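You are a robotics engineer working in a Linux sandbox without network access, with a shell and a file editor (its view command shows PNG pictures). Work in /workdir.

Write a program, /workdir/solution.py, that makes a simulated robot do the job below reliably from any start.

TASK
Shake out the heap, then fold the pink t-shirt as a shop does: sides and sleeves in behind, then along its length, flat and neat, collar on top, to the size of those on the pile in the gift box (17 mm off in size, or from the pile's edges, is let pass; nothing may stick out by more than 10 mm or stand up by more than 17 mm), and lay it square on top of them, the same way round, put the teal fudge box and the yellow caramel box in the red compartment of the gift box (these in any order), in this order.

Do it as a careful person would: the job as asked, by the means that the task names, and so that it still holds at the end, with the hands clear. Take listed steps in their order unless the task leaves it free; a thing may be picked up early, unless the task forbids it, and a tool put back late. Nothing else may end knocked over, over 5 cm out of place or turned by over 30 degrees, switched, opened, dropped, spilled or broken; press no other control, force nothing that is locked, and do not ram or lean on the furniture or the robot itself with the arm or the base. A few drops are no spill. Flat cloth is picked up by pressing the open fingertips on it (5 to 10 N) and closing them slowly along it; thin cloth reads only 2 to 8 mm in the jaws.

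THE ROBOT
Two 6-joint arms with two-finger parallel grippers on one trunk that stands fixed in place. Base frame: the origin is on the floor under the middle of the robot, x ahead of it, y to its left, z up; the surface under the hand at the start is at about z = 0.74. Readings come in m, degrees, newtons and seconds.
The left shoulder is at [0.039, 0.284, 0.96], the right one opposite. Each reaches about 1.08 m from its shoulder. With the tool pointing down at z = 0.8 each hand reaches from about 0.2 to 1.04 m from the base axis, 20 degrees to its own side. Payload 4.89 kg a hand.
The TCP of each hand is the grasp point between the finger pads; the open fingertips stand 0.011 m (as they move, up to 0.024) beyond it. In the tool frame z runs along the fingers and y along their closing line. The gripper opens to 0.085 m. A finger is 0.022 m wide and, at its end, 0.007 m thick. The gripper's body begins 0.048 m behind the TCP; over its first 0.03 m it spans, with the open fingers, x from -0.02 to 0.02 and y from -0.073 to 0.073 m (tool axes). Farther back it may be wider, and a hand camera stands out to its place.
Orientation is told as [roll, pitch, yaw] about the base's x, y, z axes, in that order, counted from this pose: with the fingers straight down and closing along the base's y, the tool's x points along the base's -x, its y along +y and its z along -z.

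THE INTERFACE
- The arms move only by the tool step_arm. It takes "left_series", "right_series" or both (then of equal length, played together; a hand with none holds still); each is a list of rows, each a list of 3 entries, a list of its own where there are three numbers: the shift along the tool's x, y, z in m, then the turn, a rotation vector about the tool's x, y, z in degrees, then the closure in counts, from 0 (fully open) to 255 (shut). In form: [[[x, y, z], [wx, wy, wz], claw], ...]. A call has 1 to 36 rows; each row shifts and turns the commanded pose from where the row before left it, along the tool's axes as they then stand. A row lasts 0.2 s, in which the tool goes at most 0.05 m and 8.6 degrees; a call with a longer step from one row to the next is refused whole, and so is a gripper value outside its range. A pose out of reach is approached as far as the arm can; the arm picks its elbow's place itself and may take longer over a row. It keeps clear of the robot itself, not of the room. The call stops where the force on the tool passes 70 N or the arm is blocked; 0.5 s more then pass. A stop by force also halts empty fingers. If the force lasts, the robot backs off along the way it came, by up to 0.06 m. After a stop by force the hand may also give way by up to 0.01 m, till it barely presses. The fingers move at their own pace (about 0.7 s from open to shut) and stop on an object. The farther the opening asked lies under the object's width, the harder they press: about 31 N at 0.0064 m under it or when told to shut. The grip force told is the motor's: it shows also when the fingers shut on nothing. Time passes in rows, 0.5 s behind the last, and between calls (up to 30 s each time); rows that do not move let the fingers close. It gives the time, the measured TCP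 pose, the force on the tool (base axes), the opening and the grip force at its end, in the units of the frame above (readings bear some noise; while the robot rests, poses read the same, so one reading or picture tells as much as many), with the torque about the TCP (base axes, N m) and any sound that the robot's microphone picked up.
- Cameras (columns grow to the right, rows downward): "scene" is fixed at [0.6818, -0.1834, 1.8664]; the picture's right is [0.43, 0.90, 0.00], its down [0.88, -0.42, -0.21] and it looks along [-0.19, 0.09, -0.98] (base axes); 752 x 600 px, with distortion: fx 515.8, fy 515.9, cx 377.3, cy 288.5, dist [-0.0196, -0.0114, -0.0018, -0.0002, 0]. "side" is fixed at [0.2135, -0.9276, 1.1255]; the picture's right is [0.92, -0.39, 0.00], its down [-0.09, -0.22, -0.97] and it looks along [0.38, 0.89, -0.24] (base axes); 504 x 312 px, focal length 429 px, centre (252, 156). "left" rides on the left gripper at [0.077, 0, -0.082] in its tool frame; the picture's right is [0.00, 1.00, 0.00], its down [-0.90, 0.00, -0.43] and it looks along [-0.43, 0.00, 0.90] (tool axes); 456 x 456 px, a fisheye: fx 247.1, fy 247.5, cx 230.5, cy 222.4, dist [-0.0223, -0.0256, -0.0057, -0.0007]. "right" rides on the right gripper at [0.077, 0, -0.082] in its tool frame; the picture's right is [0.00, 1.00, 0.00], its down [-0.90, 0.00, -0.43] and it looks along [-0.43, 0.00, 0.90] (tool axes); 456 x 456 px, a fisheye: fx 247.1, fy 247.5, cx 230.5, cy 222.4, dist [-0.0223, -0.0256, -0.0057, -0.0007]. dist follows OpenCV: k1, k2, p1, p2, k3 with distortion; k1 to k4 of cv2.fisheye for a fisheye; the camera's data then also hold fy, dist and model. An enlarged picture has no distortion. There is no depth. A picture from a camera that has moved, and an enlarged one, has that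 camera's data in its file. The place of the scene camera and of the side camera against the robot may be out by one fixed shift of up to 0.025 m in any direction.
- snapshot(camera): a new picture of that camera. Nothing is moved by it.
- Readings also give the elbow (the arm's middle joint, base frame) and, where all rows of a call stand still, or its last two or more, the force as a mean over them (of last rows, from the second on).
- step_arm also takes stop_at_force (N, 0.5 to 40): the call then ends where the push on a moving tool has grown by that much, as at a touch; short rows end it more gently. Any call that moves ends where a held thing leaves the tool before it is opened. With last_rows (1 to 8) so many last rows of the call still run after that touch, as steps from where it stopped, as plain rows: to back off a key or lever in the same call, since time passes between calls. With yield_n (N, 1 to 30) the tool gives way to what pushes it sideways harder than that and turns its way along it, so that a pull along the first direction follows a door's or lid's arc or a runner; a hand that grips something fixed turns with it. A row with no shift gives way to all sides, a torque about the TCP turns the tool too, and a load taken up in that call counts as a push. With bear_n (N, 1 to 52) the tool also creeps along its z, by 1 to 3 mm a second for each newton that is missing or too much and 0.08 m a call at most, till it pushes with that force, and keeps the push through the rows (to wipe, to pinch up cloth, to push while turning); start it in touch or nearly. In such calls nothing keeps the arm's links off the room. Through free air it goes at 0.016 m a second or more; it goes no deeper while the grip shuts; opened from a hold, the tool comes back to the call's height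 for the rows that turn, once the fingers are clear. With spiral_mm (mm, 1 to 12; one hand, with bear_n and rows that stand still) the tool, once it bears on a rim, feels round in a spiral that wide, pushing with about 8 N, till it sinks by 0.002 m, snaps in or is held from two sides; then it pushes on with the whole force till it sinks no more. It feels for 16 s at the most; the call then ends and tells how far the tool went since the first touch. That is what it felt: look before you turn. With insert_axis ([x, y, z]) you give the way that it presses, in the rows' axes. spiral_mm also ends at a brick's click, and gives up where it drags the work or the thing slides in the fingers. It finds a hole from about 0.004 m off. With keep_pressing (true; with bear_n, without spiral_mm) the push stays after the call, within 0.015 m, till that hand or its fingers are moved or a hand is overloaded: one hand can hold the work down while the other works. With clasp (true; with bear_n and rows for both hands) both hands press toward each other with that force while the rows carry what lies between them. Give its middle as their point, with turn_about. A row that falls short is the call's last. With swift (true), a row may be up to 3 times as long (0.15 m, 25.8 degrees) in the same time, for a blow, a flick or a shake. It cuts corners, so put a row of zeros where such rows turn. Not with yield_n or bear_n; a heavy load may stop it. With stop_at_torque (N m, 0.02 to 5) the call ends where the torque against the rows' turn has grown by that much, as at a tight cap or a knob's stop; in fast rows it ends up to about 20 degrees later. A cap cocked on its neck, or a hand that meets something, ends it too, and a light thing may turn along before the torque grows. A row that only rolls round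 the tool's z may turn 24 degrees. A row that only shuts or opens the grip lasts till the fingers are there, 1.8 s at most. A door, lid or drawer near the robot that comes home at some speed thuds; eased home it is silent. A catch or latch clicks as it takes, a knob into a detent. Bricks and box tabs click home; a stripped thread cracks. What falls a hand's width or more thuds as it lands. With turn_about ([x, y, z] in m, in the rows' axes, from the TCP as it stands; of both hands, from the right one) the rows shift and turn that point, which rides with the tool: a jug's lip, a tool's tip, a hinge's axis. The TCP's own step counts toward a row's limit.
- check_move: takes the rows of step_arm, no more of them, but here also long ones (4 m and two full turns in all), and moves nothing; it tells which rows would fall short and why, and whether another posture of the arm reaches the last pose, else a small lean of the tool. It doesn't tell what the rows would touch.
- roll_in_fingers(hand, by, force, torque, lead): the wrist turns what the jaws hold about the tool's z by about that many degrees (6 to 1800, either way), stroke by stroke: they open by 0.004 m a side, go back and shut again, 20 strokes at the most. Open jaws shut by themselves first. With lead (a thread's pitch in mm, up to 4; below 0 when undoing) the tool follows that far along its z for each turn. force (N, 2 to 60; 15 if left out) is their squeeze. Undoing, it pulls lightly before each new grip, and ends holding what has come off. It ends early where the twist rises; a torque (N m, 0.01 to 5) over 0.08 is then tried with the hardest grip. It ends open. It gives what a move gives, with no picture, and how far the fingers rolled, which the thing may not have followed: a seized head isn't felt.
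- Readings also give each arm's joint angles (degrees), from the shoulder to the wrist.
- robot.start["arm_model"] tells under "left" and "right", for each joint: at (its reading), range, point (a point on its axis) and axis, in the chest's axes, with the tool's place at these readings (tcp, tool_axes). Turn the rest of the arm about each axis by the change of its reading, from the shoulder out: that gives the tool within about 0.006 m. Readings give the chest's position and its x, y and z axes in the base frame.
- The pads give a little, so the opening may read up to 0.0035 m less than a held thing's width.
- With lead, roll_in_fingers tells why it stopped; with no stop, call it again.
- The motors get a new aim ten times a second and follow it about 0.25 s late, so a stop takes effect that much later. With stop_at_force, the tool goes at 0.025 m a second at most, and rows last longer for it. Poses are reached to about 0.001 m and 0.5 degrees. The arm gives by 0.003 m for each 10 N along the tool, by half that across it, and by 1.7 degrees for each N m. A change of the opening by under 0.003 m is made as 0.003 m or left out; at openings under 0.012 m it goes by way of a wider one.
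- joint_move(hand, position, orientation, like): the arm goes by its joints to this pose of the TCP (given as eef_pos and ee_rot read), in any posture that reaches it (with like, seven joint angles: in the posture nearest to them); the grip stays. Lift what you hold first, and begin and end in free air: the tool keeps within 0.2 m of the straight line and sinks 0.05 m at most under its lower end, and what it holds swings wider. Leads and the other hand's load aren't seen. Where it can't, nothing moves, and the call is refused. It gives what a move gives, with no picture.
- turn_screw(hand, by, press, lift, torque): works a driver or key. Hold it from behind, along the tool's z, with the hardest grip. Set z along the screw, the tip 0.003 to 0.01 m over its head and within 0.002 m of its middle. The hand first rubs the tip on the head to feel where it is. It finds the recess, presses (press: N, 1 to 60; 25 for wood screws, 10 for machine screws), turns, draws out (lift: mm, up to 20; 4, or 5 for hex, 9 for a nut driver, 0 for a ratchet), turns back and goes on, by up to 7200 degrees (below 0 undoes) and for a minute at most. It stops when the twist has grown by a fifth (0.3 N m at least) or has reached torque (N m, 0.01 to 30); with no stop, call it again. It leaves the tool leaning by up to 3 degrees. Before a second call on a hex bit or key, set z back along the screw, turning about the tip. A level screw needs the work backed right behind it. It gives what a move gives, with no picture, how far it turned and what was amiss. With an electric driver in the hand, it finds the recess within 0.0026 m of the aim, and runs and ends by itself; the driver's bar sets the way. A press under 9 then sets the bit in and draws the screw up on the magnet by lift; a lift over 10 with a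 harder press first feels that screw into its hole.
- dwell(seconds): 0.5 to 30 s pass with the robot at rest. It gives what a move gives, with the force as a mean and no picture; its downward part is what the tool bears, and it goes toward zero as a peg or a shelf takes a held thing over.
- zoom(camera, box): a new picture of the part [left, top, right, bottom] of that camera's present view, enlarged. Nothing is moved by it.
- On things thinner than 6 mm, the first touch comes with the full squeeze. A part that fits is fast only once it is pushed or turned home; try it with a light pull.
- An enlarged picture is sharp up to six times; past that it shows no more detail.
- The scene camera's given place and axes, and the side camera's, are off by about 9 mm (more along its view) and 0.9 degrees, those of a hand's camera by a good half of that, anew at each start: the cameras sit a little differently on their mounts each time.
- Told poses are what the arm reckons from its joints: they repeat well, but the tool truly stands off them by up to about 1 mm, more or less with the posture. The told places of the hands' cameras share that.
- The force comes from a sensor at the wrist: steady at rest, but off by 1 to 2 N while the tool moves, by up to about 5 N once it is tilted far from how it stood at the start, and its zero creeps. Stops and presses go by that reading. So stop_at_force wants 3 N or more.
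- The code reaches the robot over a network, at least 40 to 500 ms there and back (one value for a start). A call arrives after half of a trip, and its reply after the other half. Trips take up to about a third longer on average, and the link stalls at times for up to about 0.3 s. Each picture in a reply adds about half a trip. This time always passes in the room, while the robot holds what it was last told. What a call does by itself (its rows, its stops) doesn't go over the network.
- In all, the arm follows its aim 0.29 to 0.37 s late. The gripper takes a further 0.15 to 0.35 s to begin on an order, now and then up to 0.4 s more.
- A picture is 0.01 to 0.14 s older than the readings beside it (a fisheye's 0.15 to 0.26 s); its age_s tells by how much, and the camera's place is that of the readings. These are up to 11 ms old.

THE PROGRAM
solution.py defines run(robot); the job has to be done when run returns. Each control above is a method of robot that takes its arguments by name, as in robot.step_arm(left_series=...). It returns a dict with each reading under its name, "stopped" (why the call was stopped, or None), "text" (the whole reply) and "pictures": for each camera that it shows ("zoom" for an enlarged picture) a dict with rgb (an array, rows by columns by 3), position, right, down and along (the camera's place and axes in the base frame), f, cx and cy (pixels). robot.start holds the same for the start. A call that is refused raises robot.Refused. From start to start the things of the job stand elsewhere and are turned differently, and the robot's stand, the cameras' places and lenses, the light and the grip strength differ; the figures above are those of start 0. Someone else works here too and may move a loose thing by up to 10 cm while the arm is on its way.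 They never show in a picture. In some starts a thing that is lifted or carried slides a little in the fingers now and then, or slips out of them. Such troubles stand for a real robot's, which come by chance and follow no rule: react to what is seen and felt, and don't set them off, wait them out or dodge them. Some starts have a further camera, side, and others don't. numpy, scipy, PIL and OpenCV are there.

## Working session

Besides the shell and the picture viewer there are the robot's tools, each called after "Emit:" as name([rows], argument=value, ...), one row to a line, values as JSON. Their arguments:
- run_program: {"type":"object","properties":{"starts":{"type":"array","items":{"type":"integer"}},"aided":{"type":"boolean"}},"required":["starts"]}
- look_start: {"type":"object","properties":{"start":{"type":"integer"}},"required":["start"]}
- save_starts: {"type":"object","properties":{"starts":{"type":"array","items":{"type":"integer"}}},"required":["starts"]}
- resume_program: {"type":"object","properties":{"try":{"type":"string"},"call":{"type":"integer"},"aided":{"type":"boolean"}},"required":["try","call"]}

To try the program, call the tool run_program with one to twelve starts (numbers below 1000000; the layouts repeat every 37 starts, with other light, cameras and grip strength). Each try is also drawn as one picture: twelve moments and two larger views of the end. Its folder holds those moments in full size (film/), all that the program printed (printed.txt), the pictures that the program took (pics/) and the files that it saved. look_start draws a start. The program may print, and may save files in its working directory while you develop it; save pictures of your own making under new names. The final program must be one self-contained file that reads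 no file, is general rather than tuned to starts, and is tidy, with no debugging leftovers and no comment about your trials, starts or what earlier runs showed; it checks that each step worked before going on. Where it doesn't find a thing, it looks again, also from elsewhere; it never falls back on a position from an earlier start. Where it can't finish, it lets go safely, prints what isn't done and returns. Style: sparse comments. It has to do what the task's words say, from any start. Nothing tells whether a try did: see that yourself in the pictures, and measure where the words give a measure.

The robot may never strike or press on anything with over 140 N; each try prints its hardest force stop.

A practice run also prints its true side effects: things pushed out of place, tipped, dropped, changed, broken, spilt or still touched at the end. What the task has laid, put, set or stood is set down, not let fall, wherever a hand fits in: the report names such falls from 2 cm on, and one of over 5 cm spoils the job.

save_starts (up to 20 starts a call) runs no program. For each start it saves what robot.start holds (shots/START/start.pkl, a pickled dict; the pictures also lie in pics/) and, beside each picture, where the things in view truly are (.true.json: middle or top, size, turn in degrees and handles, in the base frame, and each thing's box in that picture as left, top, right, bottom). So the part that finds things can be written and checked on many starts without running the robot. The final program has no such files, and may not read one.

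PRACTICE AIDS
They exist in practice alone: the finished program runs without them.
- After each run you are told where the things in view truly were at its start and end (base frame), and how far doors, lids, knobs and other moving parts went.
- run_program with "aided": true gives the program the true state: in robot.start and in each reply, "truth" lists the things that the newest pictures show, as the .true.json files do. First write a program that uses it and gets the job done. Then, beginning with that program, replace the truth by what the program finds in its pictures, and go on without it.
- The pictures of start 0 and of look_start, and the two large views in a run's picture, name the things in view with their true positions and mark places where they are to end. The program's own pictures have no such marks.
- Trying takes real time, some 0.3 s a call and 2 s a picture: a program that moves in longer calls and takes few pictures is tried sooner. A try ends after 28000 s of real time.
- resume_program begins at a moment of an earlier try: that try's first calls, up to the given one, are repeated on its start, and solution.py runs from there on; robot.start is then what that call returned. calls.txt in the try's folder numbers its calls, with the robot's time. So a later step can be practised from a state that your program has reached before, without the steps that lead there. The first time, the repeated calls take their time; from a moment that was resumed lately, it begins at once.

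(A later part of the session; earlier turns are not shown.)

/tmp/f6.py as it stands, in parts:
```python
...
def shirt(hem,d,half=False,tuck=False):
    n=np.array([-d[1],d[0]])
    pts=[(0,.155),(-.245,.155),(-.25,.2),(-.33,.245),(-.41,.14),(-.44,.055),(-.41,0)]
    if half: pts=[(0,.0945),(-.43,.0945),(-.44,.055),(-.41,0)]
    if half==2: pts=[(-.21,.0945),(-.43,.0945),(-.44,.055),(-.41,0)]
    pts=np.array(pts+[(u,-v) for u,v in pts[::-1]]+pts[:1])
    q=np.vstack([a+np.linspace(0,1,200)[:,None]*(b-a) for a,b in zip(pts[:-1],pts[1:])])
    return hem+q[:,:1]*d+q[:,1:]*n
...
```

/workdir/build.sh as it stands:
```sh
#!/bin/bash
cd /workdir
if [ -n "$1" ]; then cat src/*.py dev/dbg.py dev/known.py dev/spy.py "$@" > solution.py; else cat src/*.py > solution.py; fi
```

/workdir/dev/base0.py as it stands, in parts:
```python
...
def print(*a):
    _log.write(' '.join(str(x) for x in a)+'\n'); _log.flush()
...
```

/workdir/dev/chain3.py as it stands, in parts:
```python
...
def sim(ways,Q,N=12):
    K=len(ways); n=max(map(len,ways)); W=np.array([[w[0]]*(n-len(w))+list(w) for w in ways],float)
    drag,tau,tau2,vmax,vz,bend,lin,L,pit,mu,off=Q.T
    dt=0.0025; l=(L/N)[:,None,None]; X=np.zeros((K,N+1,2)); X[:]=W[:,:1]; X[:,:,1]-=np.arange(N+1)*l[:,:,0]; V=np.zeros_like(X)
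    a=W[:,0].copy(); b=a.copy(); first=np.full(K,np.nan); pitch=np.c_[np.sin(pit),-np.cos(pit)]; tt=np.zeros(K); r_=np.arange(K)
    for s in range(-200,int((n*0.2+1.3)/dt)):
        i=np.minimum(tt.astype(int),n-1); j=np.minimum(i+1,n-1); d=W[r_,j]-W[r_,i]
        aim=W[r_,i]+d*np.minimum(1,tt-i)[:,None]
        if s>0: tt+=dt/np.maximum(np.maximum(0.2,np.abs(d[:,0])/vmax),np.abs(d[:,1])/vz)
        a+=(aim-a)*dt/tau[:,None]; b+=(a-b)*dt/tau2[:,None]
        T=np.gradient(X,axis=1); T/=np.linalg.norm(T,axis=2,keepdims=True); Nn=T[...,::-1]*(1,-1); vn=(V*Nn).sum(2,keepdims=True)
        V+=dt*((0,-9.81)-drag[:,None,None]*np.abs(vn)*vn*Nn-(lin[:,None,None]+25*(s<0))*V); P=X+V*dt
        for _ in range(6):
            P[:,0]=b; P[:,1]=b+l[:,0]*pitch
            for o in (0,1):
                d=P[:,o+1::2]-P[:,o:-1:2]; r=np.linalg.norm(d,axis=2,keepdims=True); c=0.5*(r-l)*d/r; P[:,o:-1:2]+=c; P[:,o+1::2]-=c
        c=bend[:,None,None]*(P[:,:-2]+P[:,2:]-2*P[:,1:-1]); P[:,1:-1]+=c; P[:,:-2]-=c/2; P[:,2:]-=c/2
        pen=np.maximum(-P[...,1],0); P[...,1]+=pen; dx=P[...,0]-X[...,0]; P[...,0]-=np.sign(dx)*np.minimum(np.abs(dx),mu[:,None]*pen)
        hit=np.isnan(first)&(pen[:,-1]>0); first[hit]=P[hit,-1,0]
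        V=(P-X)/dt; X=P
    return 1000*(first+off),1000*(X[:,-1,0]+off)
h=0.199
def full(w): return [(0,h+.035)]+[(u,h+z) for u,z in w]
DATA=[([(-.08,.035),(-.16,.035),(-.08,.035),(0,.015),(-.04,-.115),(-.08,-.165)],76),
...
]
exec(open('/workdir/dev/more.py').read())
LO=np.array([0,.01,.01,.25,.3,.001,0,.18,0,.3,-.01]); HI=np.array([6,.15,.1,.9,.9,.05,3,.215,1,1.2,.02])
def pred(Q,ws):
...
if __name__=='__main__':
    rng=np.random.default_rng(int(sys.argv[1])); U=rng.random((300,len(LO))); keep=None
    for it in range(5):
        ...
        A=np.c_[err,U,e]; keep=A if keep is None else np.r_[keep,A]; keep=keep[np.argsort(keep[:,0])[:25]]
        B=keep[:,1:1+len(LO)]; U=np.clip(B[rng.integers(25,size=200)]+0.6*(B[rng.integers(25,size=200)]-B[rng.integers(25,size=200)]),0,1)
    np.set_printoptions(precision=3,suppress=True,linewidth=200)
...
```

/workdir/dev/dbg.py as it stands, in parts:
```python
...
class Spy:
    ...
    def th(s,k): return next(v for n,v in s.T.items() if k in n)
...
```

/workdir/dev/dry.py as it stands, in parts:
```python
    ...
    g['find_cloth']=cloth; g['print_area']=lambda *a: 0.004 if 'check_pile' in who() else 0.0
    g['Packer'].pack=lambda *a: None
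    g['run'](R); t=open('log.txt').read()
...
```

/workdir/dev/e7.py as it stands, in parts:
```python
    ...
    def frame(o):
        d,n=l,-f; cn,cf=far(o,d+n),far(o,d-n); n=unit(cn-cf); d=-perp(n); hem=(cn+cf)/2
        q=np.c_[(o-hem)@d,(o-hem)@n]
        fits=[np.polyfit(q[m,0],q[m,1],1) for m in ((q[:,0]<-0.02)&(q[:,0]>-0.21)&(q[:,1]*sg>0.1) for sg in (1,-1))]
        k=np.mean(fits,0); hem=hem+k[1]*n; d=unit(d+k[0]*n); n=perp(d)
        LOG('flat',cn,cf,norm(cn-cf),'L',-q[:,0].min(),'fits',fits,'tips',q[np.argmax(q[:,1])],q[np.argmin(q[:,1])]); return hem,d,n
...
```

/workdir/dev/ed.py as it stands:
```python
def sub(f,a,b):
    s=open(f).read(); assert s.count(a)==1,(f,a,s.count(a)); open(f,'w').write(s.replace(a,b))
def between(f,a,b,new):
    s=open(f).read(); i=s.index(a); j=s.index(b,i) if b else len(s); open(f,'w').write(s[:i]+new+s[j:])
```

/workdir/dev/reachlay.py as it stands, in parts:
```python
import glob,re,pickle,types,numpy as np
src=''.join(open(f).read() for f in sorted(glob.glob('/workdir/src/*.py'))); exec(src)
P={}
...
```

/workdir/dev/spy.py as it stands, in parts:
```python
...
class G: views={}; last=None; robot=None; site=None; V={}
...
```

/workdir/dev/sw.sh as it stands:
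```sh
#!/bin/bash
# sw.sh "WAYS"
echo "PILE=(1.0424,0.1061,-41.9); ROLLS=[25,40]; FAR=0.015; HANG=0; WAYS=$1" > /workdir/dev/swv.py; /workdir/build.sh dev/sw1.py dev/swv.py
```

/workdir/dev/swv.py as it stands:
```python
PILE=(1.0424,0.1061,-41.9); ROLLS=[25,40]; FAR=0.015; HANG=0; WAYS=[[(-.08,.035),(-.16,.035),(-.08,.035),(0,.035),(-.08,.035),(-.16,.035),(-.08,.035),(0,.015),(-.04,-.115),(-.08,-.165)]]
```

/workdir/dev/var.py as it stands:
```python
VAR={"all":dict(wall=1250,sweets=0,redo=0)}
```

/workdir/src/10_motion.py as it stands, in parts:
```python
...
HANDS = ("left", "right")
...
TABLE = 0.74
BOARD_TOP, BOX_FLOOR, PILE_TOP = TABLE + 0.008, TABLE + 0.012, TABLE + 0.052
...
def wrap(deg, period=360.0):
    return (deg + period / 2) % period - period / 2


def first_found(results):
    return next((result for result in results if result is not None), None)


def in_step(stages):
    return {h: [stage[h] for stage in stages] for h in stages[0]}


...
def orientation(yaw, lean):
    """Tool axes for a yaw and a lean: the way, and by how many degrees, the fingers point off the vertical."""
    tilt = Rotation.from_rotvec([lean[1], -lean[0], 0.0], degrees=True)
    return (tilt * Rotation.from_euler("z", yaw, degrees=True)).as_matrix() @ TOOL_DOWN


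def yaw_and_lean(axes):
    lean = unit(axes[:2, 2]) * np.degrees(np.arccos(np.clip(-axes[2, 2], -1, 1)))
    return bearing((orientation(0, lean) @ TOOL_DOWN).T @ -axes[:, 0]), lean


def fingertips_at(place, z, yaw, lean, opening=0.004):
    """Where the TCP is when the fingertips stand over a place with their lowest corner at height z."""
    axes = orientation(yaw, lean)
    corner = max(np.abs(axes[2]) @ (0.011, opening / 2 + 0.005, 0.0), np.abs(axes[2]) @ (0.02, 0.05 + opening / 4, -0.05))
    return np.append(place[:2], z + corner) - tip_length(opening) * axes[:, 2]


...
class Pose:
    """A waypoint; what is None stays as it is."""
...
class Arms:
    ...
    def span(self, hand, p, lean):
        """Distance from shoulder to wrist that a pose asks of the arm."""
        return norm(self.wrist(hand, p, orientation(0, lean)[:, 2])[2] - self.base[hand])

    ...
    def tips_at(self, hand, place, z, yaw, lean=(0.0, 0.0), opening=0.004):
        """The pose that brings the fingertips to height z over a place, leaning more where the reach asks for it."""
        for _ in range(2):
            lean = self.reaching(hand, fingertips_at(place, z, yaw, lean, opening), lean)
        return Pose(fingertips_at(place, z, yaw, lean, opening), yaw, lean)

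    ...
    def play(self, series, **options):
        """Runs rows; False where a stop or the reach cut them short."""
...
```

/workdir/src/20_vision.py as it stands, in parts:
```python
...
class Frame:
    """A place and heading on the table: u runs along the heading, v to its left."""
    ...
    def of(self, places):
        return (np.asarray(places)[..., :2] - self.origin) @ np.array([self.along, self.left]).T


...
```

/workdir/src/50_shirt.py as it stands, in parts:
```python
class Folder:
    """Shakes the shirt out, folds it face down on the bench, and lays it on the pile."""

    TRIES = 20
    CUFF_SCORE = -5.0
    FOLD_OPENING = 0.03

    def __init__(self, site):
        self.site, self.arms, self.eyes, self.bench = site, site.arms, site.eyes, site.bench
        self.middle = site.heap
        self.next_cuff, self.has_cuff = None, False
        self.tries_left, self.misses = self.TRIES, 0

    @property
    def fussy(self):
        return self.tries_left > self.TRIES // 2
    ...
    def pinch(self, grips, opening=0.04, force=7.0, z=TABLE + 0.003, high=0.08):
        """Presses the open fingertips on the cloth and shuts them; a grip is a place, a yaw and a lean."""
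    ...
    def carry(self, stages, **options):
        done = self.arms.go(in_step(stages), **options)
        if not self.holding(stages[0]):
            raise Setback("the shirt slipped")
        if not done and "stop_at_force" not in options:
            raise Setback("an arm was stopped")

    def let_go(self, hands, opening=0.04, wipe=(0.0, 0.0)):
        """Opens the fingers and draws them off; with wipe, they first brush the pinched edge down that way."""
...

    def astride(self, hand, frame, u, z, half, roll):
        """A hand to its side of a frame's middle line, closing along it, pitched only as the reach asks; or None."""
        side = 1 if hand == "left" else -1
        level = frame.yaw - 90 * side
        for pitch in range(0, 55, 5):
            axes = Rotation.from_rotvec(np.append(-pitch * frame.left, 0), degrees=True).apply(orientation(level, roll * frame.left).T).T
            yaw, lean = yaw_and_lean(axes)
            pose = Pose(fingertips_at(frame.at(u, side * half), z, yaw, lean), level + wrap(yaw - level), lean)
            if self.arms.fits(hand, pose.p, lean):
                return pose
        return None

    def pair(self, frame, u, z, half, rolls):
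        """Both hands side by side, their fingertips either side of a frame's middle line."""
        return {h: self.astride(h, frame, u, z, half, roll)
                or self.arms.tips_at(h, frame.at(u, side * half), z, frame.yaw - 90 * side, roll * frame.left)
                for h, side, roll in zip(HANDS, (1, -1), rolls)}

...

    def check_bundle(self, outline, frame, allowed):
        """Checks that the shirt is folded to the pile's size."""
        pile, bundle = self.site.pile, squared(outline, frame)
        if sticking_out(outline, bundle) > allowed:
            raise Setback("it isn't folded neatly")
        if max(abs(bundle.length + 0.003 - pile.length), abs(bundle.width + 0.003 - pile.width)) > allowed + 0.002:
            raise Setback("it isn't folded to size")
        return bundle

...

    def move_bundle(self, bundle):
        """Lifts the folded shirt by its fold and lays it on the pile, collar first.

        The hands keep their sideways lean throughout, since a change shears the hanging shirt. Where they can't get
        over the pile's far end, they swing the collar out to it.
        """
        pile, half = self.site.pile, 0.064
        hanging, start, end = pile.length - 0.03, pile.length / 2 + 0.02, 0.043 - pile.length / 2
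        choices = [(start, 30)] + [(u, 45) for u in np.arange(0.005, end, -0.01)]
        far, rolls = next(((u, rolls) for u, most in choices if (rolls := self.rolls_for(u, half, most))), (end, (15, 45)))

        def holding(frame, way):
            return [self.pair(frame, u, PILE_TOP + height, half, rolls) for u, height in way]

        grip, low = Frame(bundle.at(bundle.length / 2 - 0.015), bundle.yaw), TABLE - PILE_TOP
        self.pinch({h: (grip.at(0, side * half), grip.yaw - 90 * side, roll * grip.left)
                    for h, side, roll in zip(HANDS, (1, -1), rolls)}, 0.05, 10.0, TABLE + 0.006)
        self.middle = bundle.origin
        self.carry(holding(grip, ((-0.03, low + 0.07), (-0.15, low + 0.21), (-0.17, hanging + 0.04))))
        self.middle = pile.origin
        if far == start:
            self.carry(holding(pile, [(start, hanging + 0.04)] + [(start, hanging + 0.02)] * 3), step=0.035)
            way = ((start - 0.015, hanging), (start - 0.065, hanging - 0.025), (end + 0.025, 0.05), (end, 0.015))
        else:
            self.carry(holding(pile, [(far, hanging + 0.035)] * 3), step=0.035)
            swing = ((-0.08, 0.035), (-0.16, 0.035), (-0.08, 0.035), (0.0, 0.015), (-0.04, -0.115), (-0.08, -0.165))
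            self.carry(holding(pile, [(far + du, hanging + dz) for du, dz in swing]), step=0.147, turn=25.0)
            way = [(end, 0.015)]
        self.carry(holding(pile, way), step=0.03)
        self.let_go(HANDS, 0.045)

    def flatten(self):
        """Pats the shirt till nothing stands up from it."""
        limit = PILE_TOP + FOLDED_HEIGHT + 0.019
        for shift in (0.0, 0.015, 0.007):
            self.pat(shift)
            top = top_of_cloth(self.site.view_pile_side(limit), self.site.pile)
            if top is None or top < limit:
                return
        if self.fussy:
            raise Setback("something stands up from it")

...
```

```bash
cd /workdir && python3 - <<'E'
s=open('dev/chain3.py').read()
s=s.replace("W=np.array([[w[0]]*(n-len(w))+list(w) for w in ways],float)","W=np.array([[w[0]]*(n-len(w))+list(w) for w in ways],float); D=W[:,:,2]; W=W[:,:,:2]")
s=s.replace("drag,tau,tau2,vmax,vz,bend,lin,L,pit,mu,off=Q.T","drag,tau,tau2,bend,lin,L,pit,mu,off=Q.T")
s=s.replace("dt/np.maximum(np.maximum(0.2,np.abs(d[:,0])/vmax),np.abs(d[:,1])/vz)","dt/D[r_,j]")
s=s.replace("int((n*0.2+1.3)/dt)","int((D[:,1:].sum(1).max()+0.6)/dt)")
s=s.replace("def full(w): return [(0,h+.035)]+[(u,h+z) for u,z in w]","def full(w): return [(0,h+.035,.01)]+[(u,h+z,t) for u,z,t in w]")
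s=s.replace("exec(open('/workdir/dev/more.py').read())","""DUR=[[.306,.219,.219,.306,.325,.2],[.38,.24,.24,.38,.33,.2],[.306,.219,.219,.32,.26,.2],[.306,.219,.219,.306,.31,.2],[.285,.2,.44,.2,.31,.2],[.306,.219,.219,.306]*2+[.325,.2]]
DATA=[([(*p,t) for p,t in zip(w,d)],r) for (w,r),d in zip(DATA,DUR)]
exec(open('/workdir/dev/more.py').read())""")
s=s.replace("LO=np.array([0,.01,.01,.25,.3,.001,0,.18,0,.3,-.01]); HI=np.array([6,.15,.1,.9,.9,.05,3,.215,1,1.2,.02])","LO=np.array([0,.01,.01,.001,0,.18,0,.3,-.01]); HI=np.array([4,.15,.1,.06,2,.215,1,1.2,.03])")
s=s.replace("rng.random((300,len(LO)))","rng.random((200,len(LO)))").replace("size=200","size=120")
open('dev/chain3.py','w').write(s)
E
time (for s in 1 2; do OMP_NUM_THREADS=1 python3 dev/chain3.py $s & done; wait)
cat > dev/sw1.py <<'E'
import types
def main(robot):
    A=Arms(robot); F=Folder.__new__(Folder); F.arms=A
    pile=Frame(PILE[:2],PILE[2],.229,.189); F.site=types.SimpleNamespace(pile=pile); half=.064; hanging=.199; end=0.046-.1145
    def note(tag):
        T=G.robot.th('pink'); c=np.array(T['own_corners']); Q=pile
        print(tag,'|hem',(1000*Q.of(c[:2,:2])).round().astype(int).tolist(),(1000*c[:2,2]-794).round().astype(int).tolist(),'neck',(1000*Q.of(T['neck'][:2])).round().astype(int).tolist(),round(1000*T['neck'][2]-794),'top',T['top_z'])
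    def at(du,dz,pitch):
        out={}
        for h,side,roll in zip(HANDS,(1,-1),ROLLS):
            level=pile.yaw-90*side
            axes=Rotation.from_rotvec(np.append(-pitch*pile.left,0),degrees=True).apply(orientation(level,roll*pile.left).T).T
            yaw,lean=yaw_and_lean(axes)
            out[h]=Pose(fingertips_at(pile.at(FAR+du,side*half),PILE_TOP+hanging+dz,yaw,lean),level+wrap(yaw-level),lean)
        return out
    w=WAYS
    F.carry([at(*w[0])]*3,step=0.035); note('hang')
    P=[at(*p) for p in w]
    print([[int(np.degrees(np.arccos(min(1,(A.span(h,p[h].p,p[h].lean)**2-.425**2-.392**2)/(2*.425*.392))))) for p in P] for h in HANDS])
    rows=A.rows(in_step(P[1:]),0.145,25.0); t=A.now['time']; A.play(rows,swift=True); note(f"{w} n={len(rows['left'])} {A.now['time']-t:.1f}")
E
cat > dev/flex.py <<'E'
import glob,types,numpy as np
exec(''.join(open(f).read() for f in sorted(glob.glob('/workdir/src/*.py'))))
A=Arms.__new__(Arms); A.base={"left": np.array([0.06, 0.42, 0.96]), "right": np.array([0.06, -0.42, 0.96])}
for PILE,ROLLS,FAR in (((1.0424,0.1061,-41.9),(25,40),.015),((1.0424,0.1061,-41.9),(25,50),.015),((.9703,.1758,-42),(20,40),.095),((.8648,.2444,-3.5),(-15,30),.095)):
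  pile=Frame(PILE[:2],PILE[2]); print(PILE,ROLLS)
  for pitch in (20,30,40,50,60,70):
    r=[]
    for h,side,roll in zip(HANDS,(1,-1),ROLLS):
        level=pile.yaw-90*side
        axes=Rotation.from_rotvec(np.append(-pitch*pile.left,0),degrees=True).apply(orientation(level,roll*pile.left).T).T
        yaw,lean=yaw_and_lean(axes)
        r.append([int(np.degrees(np.arccos(min(1,(A.span(h,fingertips_at(pile.at(FAR+du,side*.064),PILE_TOP+.199+dz,yaw,lean),lean)**2-.425**2-.392**2)/(2*.425*.392))))) for du,dz in ((.02,.02),(0,.02),(-.09,.035),(-.18,.035),(0,-.08),(-.04,-.165))])
    print(pitch,r)
E
python3 dev/flex.py
```

```text
16.9 [2.495 0.082 0.1   0.06  0.566 0.184 0.127 0.3   0.023] [70. 42. 36. 52. 51. 66.]
18.0 [1.967 0.066 0.018 0.002 0.58  0.183 0.662 0.363 0.001] [50. 45. 62. 53. 47. 48.]
18.3 [2.33  0.107 0.087 0.033 0.402 0.183 0.    0.3   0.028] [65. 48. 38. 61. 57. 63.]
18.4 [3.894 0.121 0.1   0.045 0.    0.183 0.093 0.3   0.028] [67. 48. 36. 58. 58. 66.]
16.6 [0.    0.089 0.082 0.06  1.94  0.185 0.022 0.3   0.026] [73. 43. 37. 54. 52. 69.]
16.8 [0.    0.09  0.082 0.053 1.798 0.185 0.    0.3   0.025] [71. 42. 36. 52. 51. 61.]
16.8 [0.    0.09  0.082 0.053 1.798 0.185 0.    0.3   0.025] [71. 42. 36. 52. 51. 61.]
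17.3 [2.26  0.118 0.01  0.051 0.919 0.183 0.    0.3   0.024] [67. 40. 34. 50. 49. 64.]
(1.0424, 0.1061, -41.9) (25, 40)
20 [[0, 0, 14, 52, 0, 0], [0, 10, 30, 39, 25, 35]]
30 [[0, 0, 36, 62, 0, 29], [14, 20, 34, 41, 29, 37]]
40 [[0, 0, 48, 70, 17, 39], [20, 25, 36, 42, 31, 37]]
50 [[0, 22, 55, 75, 29, 45], [23, 27, 37, 42, 31, 35]]
60 [[19, 31, 59, 78, 35, 47], [22, 26, 35, 40, 29, 32]]
70 [[24, 34, 61, 80, 35, 46], [18, 22, 32, 37, 24, 24]]
(1.0424, 0.1061, -41.9) (25, 50)
20 [[0, 0, 14, 52, 0, 0], [24, 29, 42, 50, 35, 41]]
30 [[0, 0, 36, 62, 0, 29], [29, 33, 44, 51, 37, 42]]
40 [[0, 0, 48, 70, 17, 39], [31, 35, 45, 51, 38, 42]]
50 [[0, 22, 55, 75, 29, 45], [32, 35, 45, 50, 38, 41]]
60 [[19, 31, 59, 78, 35, 47], [32, 35, 44, 49, 36, 38]]
70 [[24, 34, 61, 80, 35, 46], [30, 33, 42, 46, 33, 34]]
(0.9703, 0.1758, -42) (20, 40)
20 [[0, 0, 21, 53, 0, 18], [3, 15, 31, 39, 27, 36]]
30 [[0, 0, 40, 64, 0, 36], [18, 23, 34, 41, 31, 38]]
40 [[0, 15, 51, 72, 27, 45], [23, 27, 36, 42, 33, 38]]
50 [[20, 31, 58, 77, 37, 50], [24, 28, 36, 41, 32, 36]]
60 [[29, 38, 63, 81, 41, 52], [24, 27, 35, 39, 30, 32]]
70 [[33, 40, 65, 82, 42, 51], [20, 23, 32, 35, 24, 24]]
(0.8648, 0.2444, -3.5) (-15, 30)
20 [[33, 41, 66, 85, 52, 67], [0, 0, 22, 52, 0, 18]]
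30 [[50, 56, 77, 94, 64, 76], [0, 0, 37, 60, 0, 32]]
40 [[62, 67, 86, 102, 72, 83], [0, 6, 47, 66, 22, 40]]
50 [[69, 74, 92, 108, 78, 87], [8, 24, 52, 70, 30, 44]]
60 [[74, 78, 96, 112, 81, 89], [20, 30, 55, 72, 33, 45]]
70 [[76, 80, 98, 114, 81, 88], [22, 32, 56, 73, 33, 43]]
real	0m53.133s
user	1m38.725s
sys	0m0.830s
```

```bash
cd /workdir && dev/sw.sh "[(0,.035,60),(-.09,.035,42),(-.18,.035,26),(-.09,.035,42),(0,.015,60),(-.005,-.08,60),(-.04,-.165,50)]"
```

```text
(no output)
```

Emit:
resume_program(try="037_start261", call=85, aided=true)

```text
start 261: the program ran to its end; ended at 200 s after 2 calls; force stops 0; side effects: gift tee is still touched; picture: runs/047_start261/film.png
truly, at the start (base frame, m): pink t-shirt middle [0.613, -0.433, 0.772], its own corners (two of the hem, then the upper outer ends) [[0.562, -0.493, 0.741], [0.606, -0.435, 0.741], [0.719, -0.466, 0.741], [0.52, -0.419, 0.741]], the middle of its top edge [0.688, -0.388, 0.745], 21% lying open; teal fudge box middle [0.905, 0.309, 0.76], turned -132.0 degrees; red compartment of the gift box top [0.923, 0.212, 0.752], turned -132.0 degrees; yellow caramel box middle [0.825, 0.22, 0.76], turned -132.0 degrees
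truly, at the end (base frame, m): pink t-shirt middle [1.061, 0.084, 0.816], its own corners (two of the hem, then the upper outer ends) [[1.128, 0.111, 0.795], [1.094, 0.0, 0.808], [1.072, 0.089, 0.804], [1.058, 0.036, 0.826]], the middle of its top edge [1.131, 0.022, 0.788], 20% lying open; teal fudge box middle [0.905, 0.309, 0.76], turned -132.0 degrees; red compartment of the gift box top [0.923, 0.212, 0.752], turned -132.0 degrees; yellow caramel box middle [0.825, 0.22, 0.76], turned -132.0 degrees; folded white t-shirt middle [1.044, 0.103, 0.783], turned -131.0 degrees; brown gift box middle [1.025, 0.122, 0.762], turned -132.0 degrees; folded red t-shirt middle [1.053, 0.099, 0.762], turned -132.0 degrees; present board middle [1.001, 0.143, 0.744], turned -132.0 degrees; red checked napkin middle [1.418, 0.296, 0.76], its own corners [[1.361, 0.387, 0.741], [1.347, 0.295, 0.741], [1.335, 0.268, 0.741], [1.547, 0.267, 0.741]], 26% lying open
hang |hem [[25, 56], [23, -34]] [54, 67] neck [47, -5] 81 top 1.069
[[30, 49, 58, 49, 31, 37, 45], [25, 36, 41, 36, 26, 30, 35]]
[(0, 0.035, 60), (-0.09, 0.035, 42), (-0.18, 0.035, 26), (-0.09, 0.035, 42), (0, 0.015, 60), (-0.005, -0.08, 60), (-0.04, -0.165, 50)] n=6 2.3 |hem [[60, 61], [109, -45]] [1, 14] neck [122, -3] -7 top 0.861
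```

```bash
cd /workdir; dev/sw.sh "[(0,.035,60),(-.09,.035,42),(-.18,.035,26),(-.09,.035,42),(0,.025,60),(0.005,-.02,60),(-.02,-.11,55),(-.06,-.165,45)]"
```

```text
(no output)
```

Emit:
resume_program(try="037_start261", call=85, aided=true)

```text
start 261: the program ran to its end; ended at 200 s after 2 calls; force stops 0; side effects: gift tee is still touched; picture: runs/048_start261/film.png
truly, at the start (base frame, m): pink t-shirt middle [0.613, -0.433, 0.772], its own corners (two of the hem, then the upper outer ends) [[0.562, -0.493, 0.741], [0.606, -0.435, 0.741], [0.719, -0.466, 0.741], [0.52, -0.419, 0.741]], the middle of its top edge [0.688, -0.388, 0.745], 21% lying open; teal fudge box middle [0.905, 0.309, 0.76], turned -132.0 degrees; red compartment of the gift box top [0.923, 0.212, 0.752], turned -132.0 degrees; yellow caramel box middle [0.825, 0.22, 0.76], turned -132.0 degrees
truly, at the end (base frame, m): pink t-shirt middle [1.048, 0.096, 0.813], its own corners (two of the hem, then the upper outer ends) [[1.185, 0.078, 0.797], [1.097, 0.007, 0.801], [1.055, 0.104, 0.805], [1.039, 0.05, 0.817]], the middle of its top edge [1.121, 0.026, 0.799], 22% lying open; teal fudge box middle [0.905, 0.309, 0.76], turned -132.0 degrees; red compartment of the gift box top [0.923, 0.212, 0.752], turned -132.0 degrees; yellow caramel box middle [0.825, 0.22, 0.76], turned -132.0 degrees; folded white t-shirt middle [1.044, 0.103, 0.783], turned -131.0 degrees; brown gift box middle [1.025, 0.122, 0.762], turned -132.0 degrees; present board middle [1.001, 0.143, 0.744], turned -132.0 degrees; folded red t-shirt middle [1.053, 0.099, 0.762], turned -132.0 degrees; red checked napkin middle [1.418, 0.296, 0.76], its own corners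 [[1.361, 0.387, 0.741], [1.347, 0.295, 0.741], [1.335, 0.268, 0.741], [1.547, 0.267, 0.741]], 26% lying open
hang |hem [[25, 56], [23, -34]] [54, 67] neck [47, -5] 81 top 1.069
[[30, 49, 58, 49, 31, 31, 41, 49], [25, 36, 41, 36, 25, 27, 33, 39]]
[(0, 0.035, 60), (-0.09, 0.035, 42), (-0.18, 0.035, 26), (-0.09, 0.035, 42), (0, 0.025, 60), (0.005, -0.02, 60), (-0.02, -0.11, 55), (-0.06, -0.165, 45)] n=7 2.5 |hem [[125, 74], [107, -37]] [3, 7] neck [112, -7] 5 top 0.857
```

```bash
cd /workdir && dev/sw.sh "[(0,.035,60),(-.105,.035,42),(-.21,.035,24),(-.1,.035,42),(0,.025,60),(0.01,-.03,62),(-.015,-.12,58),(-.05,-.165,50)]"
```

```text
(no output)
```

Emit:
resume_program(try="037_start261", call=85, aided=true)

```text
start 261: the program ran to its end; ended at 201 s after 2 calls; force stops 0; side effects: gift tee is still touched; picture: runs/049_start261/film.png
truly, at the start (base frame, m): pink t-shirt middle [0.613, -0.433, 0.772], its own corners (two of the hem, then the upper outer ends) [[0.562, -0.493, 0.741], [0.606, -0.435, 0.741], [0.719, -0.466, 0.741], [0.52, -0.419, 0.741]], the middle of its top edge [0.688, -0.388, 0.745], 21% lying open; teal fudge box middle [0.905, 0.309, 0.76], turned -132.0 degrees; red compartment of the gift box top [0.923, 0.212, 0.752], turned -132.0 degrees; yellow caramel box middle [0.825, 0.22, 0.76], turned -132.0 degrees
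truly, at the end (base frame, m): pink t-shirt middle [1.051, 0.092, 0.813], its own corners (two of the hem, then the upper outer ends) [[1.187, 0.075, 0.792], [1.098, 0.003, 0.799], [1.057, 0.1, 0.804], [1.04, 0.048, 0.814]], the middle of its top edge [1.122, 0.021, 0.799], 21% lying open; teal fudge box middle [0.905, 0.309, 0.76], turned -132.0 degrees; red compartment of the gift box top [0.923, 0.212, 0.752], turned -132.0 degrees; yellow caramel box middle [0.825, 0.22, 0.76], turned -132.0 degrees; folded white t-shirt middle [1.044, 0.103, 0.783], turned -131.0 degrees; brown gift box middle [1.025, 0.122, 0.762], turned -132.0 degrees; folded red t-shirt middle [1.053, 0.099, 0.762], turned -132.0 degrees; present board middle [1.001, 0.143, 0.744], turned -132.0 degrees; red checked napkin middle [1.418, 0.296, 0.76], its own corners [[1.361, 0.387, 0.741], [1.347, 0.295, 0.741], [1.335, 0.268, 0.741], [1.547, 0.267, 0.741]], 26% lying open
hang |hem [[25, 56], [23, -34]] [54, 67] neck [47, -5] 81 top 1.069
[[30, 54, 63, 52, 31, 30, 40, 48], [25, 38, 42, 37, 25, 26, 31, 37]]
[(0, 0.035, 60), (-0.105, 0.035, 42), (-0.21, 0.035, 24), (-0.1, 0.035, 42), (0, 0.025, 60), (0.01, -0.03, 62), (-0.015, -0.12, 58), (-0.05, -0.165, 50)] n=7 3.3 |hem [[128, 73], [110, -40]] [-2, 5] neck [116, -10] 5 top 0.861
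```

```bash
cd /workdir && dev/sw.sh "[(0,.035,60),(-.09,.035,42),(-.18,.035,26),(-.09,.035,42),(0,.025,60),(-.09,.035,42),(-.18,.035,26),(-.09,.035,42),(0,.025,60),(0.005,-.03,60),(-.015,-.12,55),(-.05,-.165,48)]"
```

```text
(no output)
```

Emit:
resume_program(try="037_start261", call=85, aided=true)

```text
start 261: the program ran to its end; ended at 201 s after 2 calls; force stops 0; side effects: gift tee is still touched; picture: runs/050_start261/film.png
truly, at the start (base frame, m): pink t-shirt middle [0.613, -0.433, 0.772], its own corners (two of the hem, then the upper outer ends) [[0.562, -0.493, 0.741], [0.606, -0.435, 0.741], [0.719, -0.466, 0.741], [0.52, -0.419, 0.741]], the middle of its top edge [0.688, -0.388, 0.745], 21% lying open; teal fudge box middle [0.905, 0.309, 0.76], turned -132.0 degrees; red compartment of the gift box top [0.923, 0.212, 0.752], turned -132.0 degrees; yellow caramel box middle [0.825, 0.22, 0.76], turned -132.0 degrees
truly, at the end (base frame, m): pink t-shirt middle [1.063, 0.08, 0.812], its own corners (two of the hem, then the upper outer ends) [[1.202, 0.072, 0.781], [1.105, -0.017, 0.789], [1.118, 0.073, 0.799], [1.069, 0.034, 0.814]], the middle of its top edge [1.138, 0.013, 0.788], 23% lying open; teal fudge box middle [0.905, 0.309, 0.76], turned -132.0 degrees; red compartment of the gift box top [0.923, 0.212, 0.752], turned -132.0 degrees; yellow caramel box middle [0.825, 0.22, 0.76], turned -132.0 degrees; folded white t-shirt middle [1.044, 0.103, 0.783], turned -131.0 degrees; brown gift box middle [1.025, 0.122, 0.762], turned -132.0 degrees; folded red t-shirt middle [1.053, 0.099, 0.762], turned -132.0 degrees; present board middle [1.001, 0.143, 0.744], turned -132.0 degrees; red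 checked napkin middle [1.418, 0.296, 0.76], its own corners [[1.361, 0.387, 0.741], [1.347, 0.295, 0.741], [1.335, 0.268, 0.741], [1.547, 0.267, 0.741]], 26% lying open
hang |hem [[25, 56], [23, -36]] [53, 67] neck [47, -6] 81 top 1.069
[[30, 49, 58, 49, 31, 49, 58, 49, 31, 31, 39, 47], [25, 36, 41, 36, 25, 36, 41, 36, 25, 28, 32, 37]]
[(0, 0.035, 60), (-0.09, 0.035, 42), (-0.18, 0.035, 26), (-0.09, 0.035, 42), (0, 0.025, 60), (-0.09, 0.035, 42), (-0.18, 0.035, 26), (-0.09, 0.035, 42), (0, 0.025, 60), (0.005, -0.03, 60), (-0.015, -0.12, 55), (-0.05, -0.165, 48)] n=11 3.3 |hem [[142, 81], [129, -50]] [-13, -5] neck [133, -5] -5 top 0.86
```

```bash
cd /workdir && cp -r src old/src_036 && python3 - <<'E'
exec(open('dev/ed.py').read())
f='src/50_shirt.py'
sub(f,'''    def astride(self, hand, frame, u, z, half, roll):
        """A hand to its side of a frame's middle line, closing along it, pitched only as the reach asks; or None."""
        side = 1 if hand == "left" else -1
        level = frame.yaw - 90 * side
        for pitch in range(0, 55, 5):''','''    def astride(self, hand, frame, roll, u, z, pitches=range(0, 55, 5)):
        """A hand to its side of a frame's middle line, closing along it, at the first pitch that reaches; or None."""
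        side = 1 if hand == "left" else -1
        level = frame.yaw - 90 * side
        for pitch in pitches:''')
sub(f,'''fingertips_at(frame.at(u, side * half), z, yaw, lean), level + wrap''','''fingertips_at(frame.at(u, side * self.HALF_SPAN), z, yaw, lean), level + wrap''')
s=open(f).read(); a=s.index('    def pair(self'); b=s.index('    def check_bundle')
s=s[:a]+'''    def pair(self, frame, rolls, u, height, pitch=0):
        """Both hands side by side at a height above the pile, their fingertips either side of a frame's middle line."""
        z = PILE_TOP + height
        return {h: self.astride(h, frame, roll, u, z, range(pitch, 66, 5))
                or self.arms.tips_at(h, frame.at(u, side * self.HALF_SPAN), z, frame.yaw - 90 * side, roll * frame.left)
                for h, side, roll in zip(HANDS, (1, -1), rolls)}

    def rolls_for(self, u, most):
        """The least sideways leans with which both hands get that far over the pile; or None."""
        rolls = [first_found(roll if self.astride(h, self.site.pile, roll, u, PILE_TOP + 0.24) else None
                             for roll in range(least, most + 1, 5)) for h, least in zip(HANDS, (-15, 15))]
        return None if None in rolls else rolls

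'''+s[b:]
a=s.index('    def move_bundle'); b=s.index('    def flatten')
s=s[:a]+'''    def move_bundle(self, bundle):
        """Lifts the folded shirt by its fold, hangs its collar over the pile's far edge and draws it back onto the pile.

        The edge wipes the hem flat. The hands keep their sideways lean throughout, since a change shears the hanging
        shirt. Where they can't get beyond the pile, they swing the collar out there.
        """
        pile = self.site.pile
        hanging, end = pile.length - 0.03, 0.046 - pile.length / 2
        choices = [(u, 30) for u in np.arange(0.185, 0.13, -0.01)] + [(u, 45) for u in np.arange(0.025, end, -0.01)]
        far, rolls = next(((u, rolls) for u, most in choices if (rolls := self.rolls_for(u, most))), (end, (15, 45)))

        def holding(frame, way):
            return [self.pair(frame, rolls, *place) for place in way]

        grip, low = Frame(bundle.at(bundle.length / 2 - 0.015), bundle.yaw), TABLE - PILE_TOP
        self.pinch({h: (grip.at(0, side * self.HALF_SPAN), grip.yaw - 90 * side, roll * grip.left)
                    for h, side, roll in zip(HANDS, (1, -1), rolls)}, 0.05, 10.0, TABLE + 0.006)
        self.middle = bundle.origin
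        self.carry(holding(grip, ((-0.03, low + 0.07), (-0.15, low + 0.21), (-0.17, hanging + 0.04))))
        self.middle = pile.origin
        if far > pile.length / 2:
            self.carry(holding(pile, [(far, hanging + 0.04)] + [(far, hanging + 0.02)] * 3), step=0.035)
            way = ((far - 0.01, hanging - 0.04), (0.07, hanging - 0.06), (end + 0.025, 0.05), (end, 0.015))
        else:
            self.carry(holding(pile, [(far, hanging + 0.035)] + [(far, hanging + 0.035, 60)] * 3), step=0.035)
            swing = ((-0.09, 0.035, 42), (-0.18, 0.035, 26), (-0.09, 0.035, 42), (0.0, 0.025, 60)) * 2
            drop = ((0.005, -0.03, 60), (-0.015, -0.12, 55), (-0.05, -0.165, 48))
            self.carry(holding(pile, [(far + du, hanging + dz, pitch) for du, dz, pitch in swing + drop]), step=0.145, turn=25.0)
            way = ((end + 0.01, 0.028), (end, 0.015))
        self.carry(holding(pile, way), step=0.03)
        self.let_go(HANDS, 0.045)

'''+s[b:]
s=s.replace("    FOLD_OPENING = 0.03\n","    FOLD_OPENING = 0.03\n    HALF_SPAN = 0.064\n")
open(f,'w').write(s)
E
echo 'VAR={"all":dict(wall=1150,sweets=1,redo=0)}' > dev/var.py
./build.sh dev/end.py dev/var.py && sed -i "s/    g\['Packer'\].pack=lambda \*a: None/    g['Packer'].pack=lambda *a: None; g['top_of_cloth']=lambda *a: 0.82/" dev/dry.py && for n in 0 2 15; do timeout 500 python3 dev/dry.py $n 2>&1 | tail -3; awk '/STEP lay_on_pile/,/STEP pat/' /tmp/fk/log.txt | grep -E "^\[|gap" | cut -c1-60 | tail -8; done
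```

```text
0 calls 94 t 198 ["GRIPS (-35,) {'left': (-35, array([10., -7.])), 'right': (145, array([-10.,   7.]))}"] check_pile call 89
[77] step_arm n=7 {'swift': True} wall 4 t=152.8
[78] step_arm n=4 {} wall 4 t=154.6
[79] step_arm n=1 {'bear_n': 10.0} wall 4 t=158.3
[80] step_arm n=8 {} wall 4 t=160.9
[81] step_arm n=19 {} wall 4 t=165.7
[82] step_arm n=14 {} wall 4 t=169.5
[83] step_arm n=1 {} wall 4 t=170.7
[84] step_arm n=3 {} wall 4 t=172.3
2 calls 95 t 202 ["GRIPS (-35,) {'left': (-36, array([ 32., -24.])), 'right': (144, array([-0.,  0.]))}"] check_pile call 90
[78] step_arm n=4 {} wall 4 t=156.4
[79] step_arm n=1 {'bear_n': 10.0} wall 4 t=160.1
[80] step_arm n=8 {} wall 4 t=162.7
[81] step_arm n=21 {} wall 4 t=167.9
[82] step_arm n=11 {'swift': True} wall 4 t=171.1
[83] step_arm n=7 {} wall 4 t=173.5
[84] step_arm n=1 {} wall 4 t=174.7
[85] step_arm n=3 {} wall 4 t=176.3
15 calls 95 t 206 ["GRIPS (-35,) {'left': (-35, array([ 33., -23.])), 'right': (145, array([ 20., -14.]))}"] check_pile call 90
[78] step_arm n=4 {} wall 4 t=158.6
[79] step_arm n=1 {'bear_n': 10.0} wall 4 t=162.3
[80] step_arm n=8 {} wall 4 t=164.9
[81] step_arm n=24 {} wall 4 t=170.7
[82] step_arm n=11 {'swift': True} wall 4 t=173.9
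[83] step_arm n=7 {} wall 4 t=176.3
[84] step_arm n=1 {} wall 4 t=177.5
[85] step_arm n=3 {} wall 4 t=179.1
```

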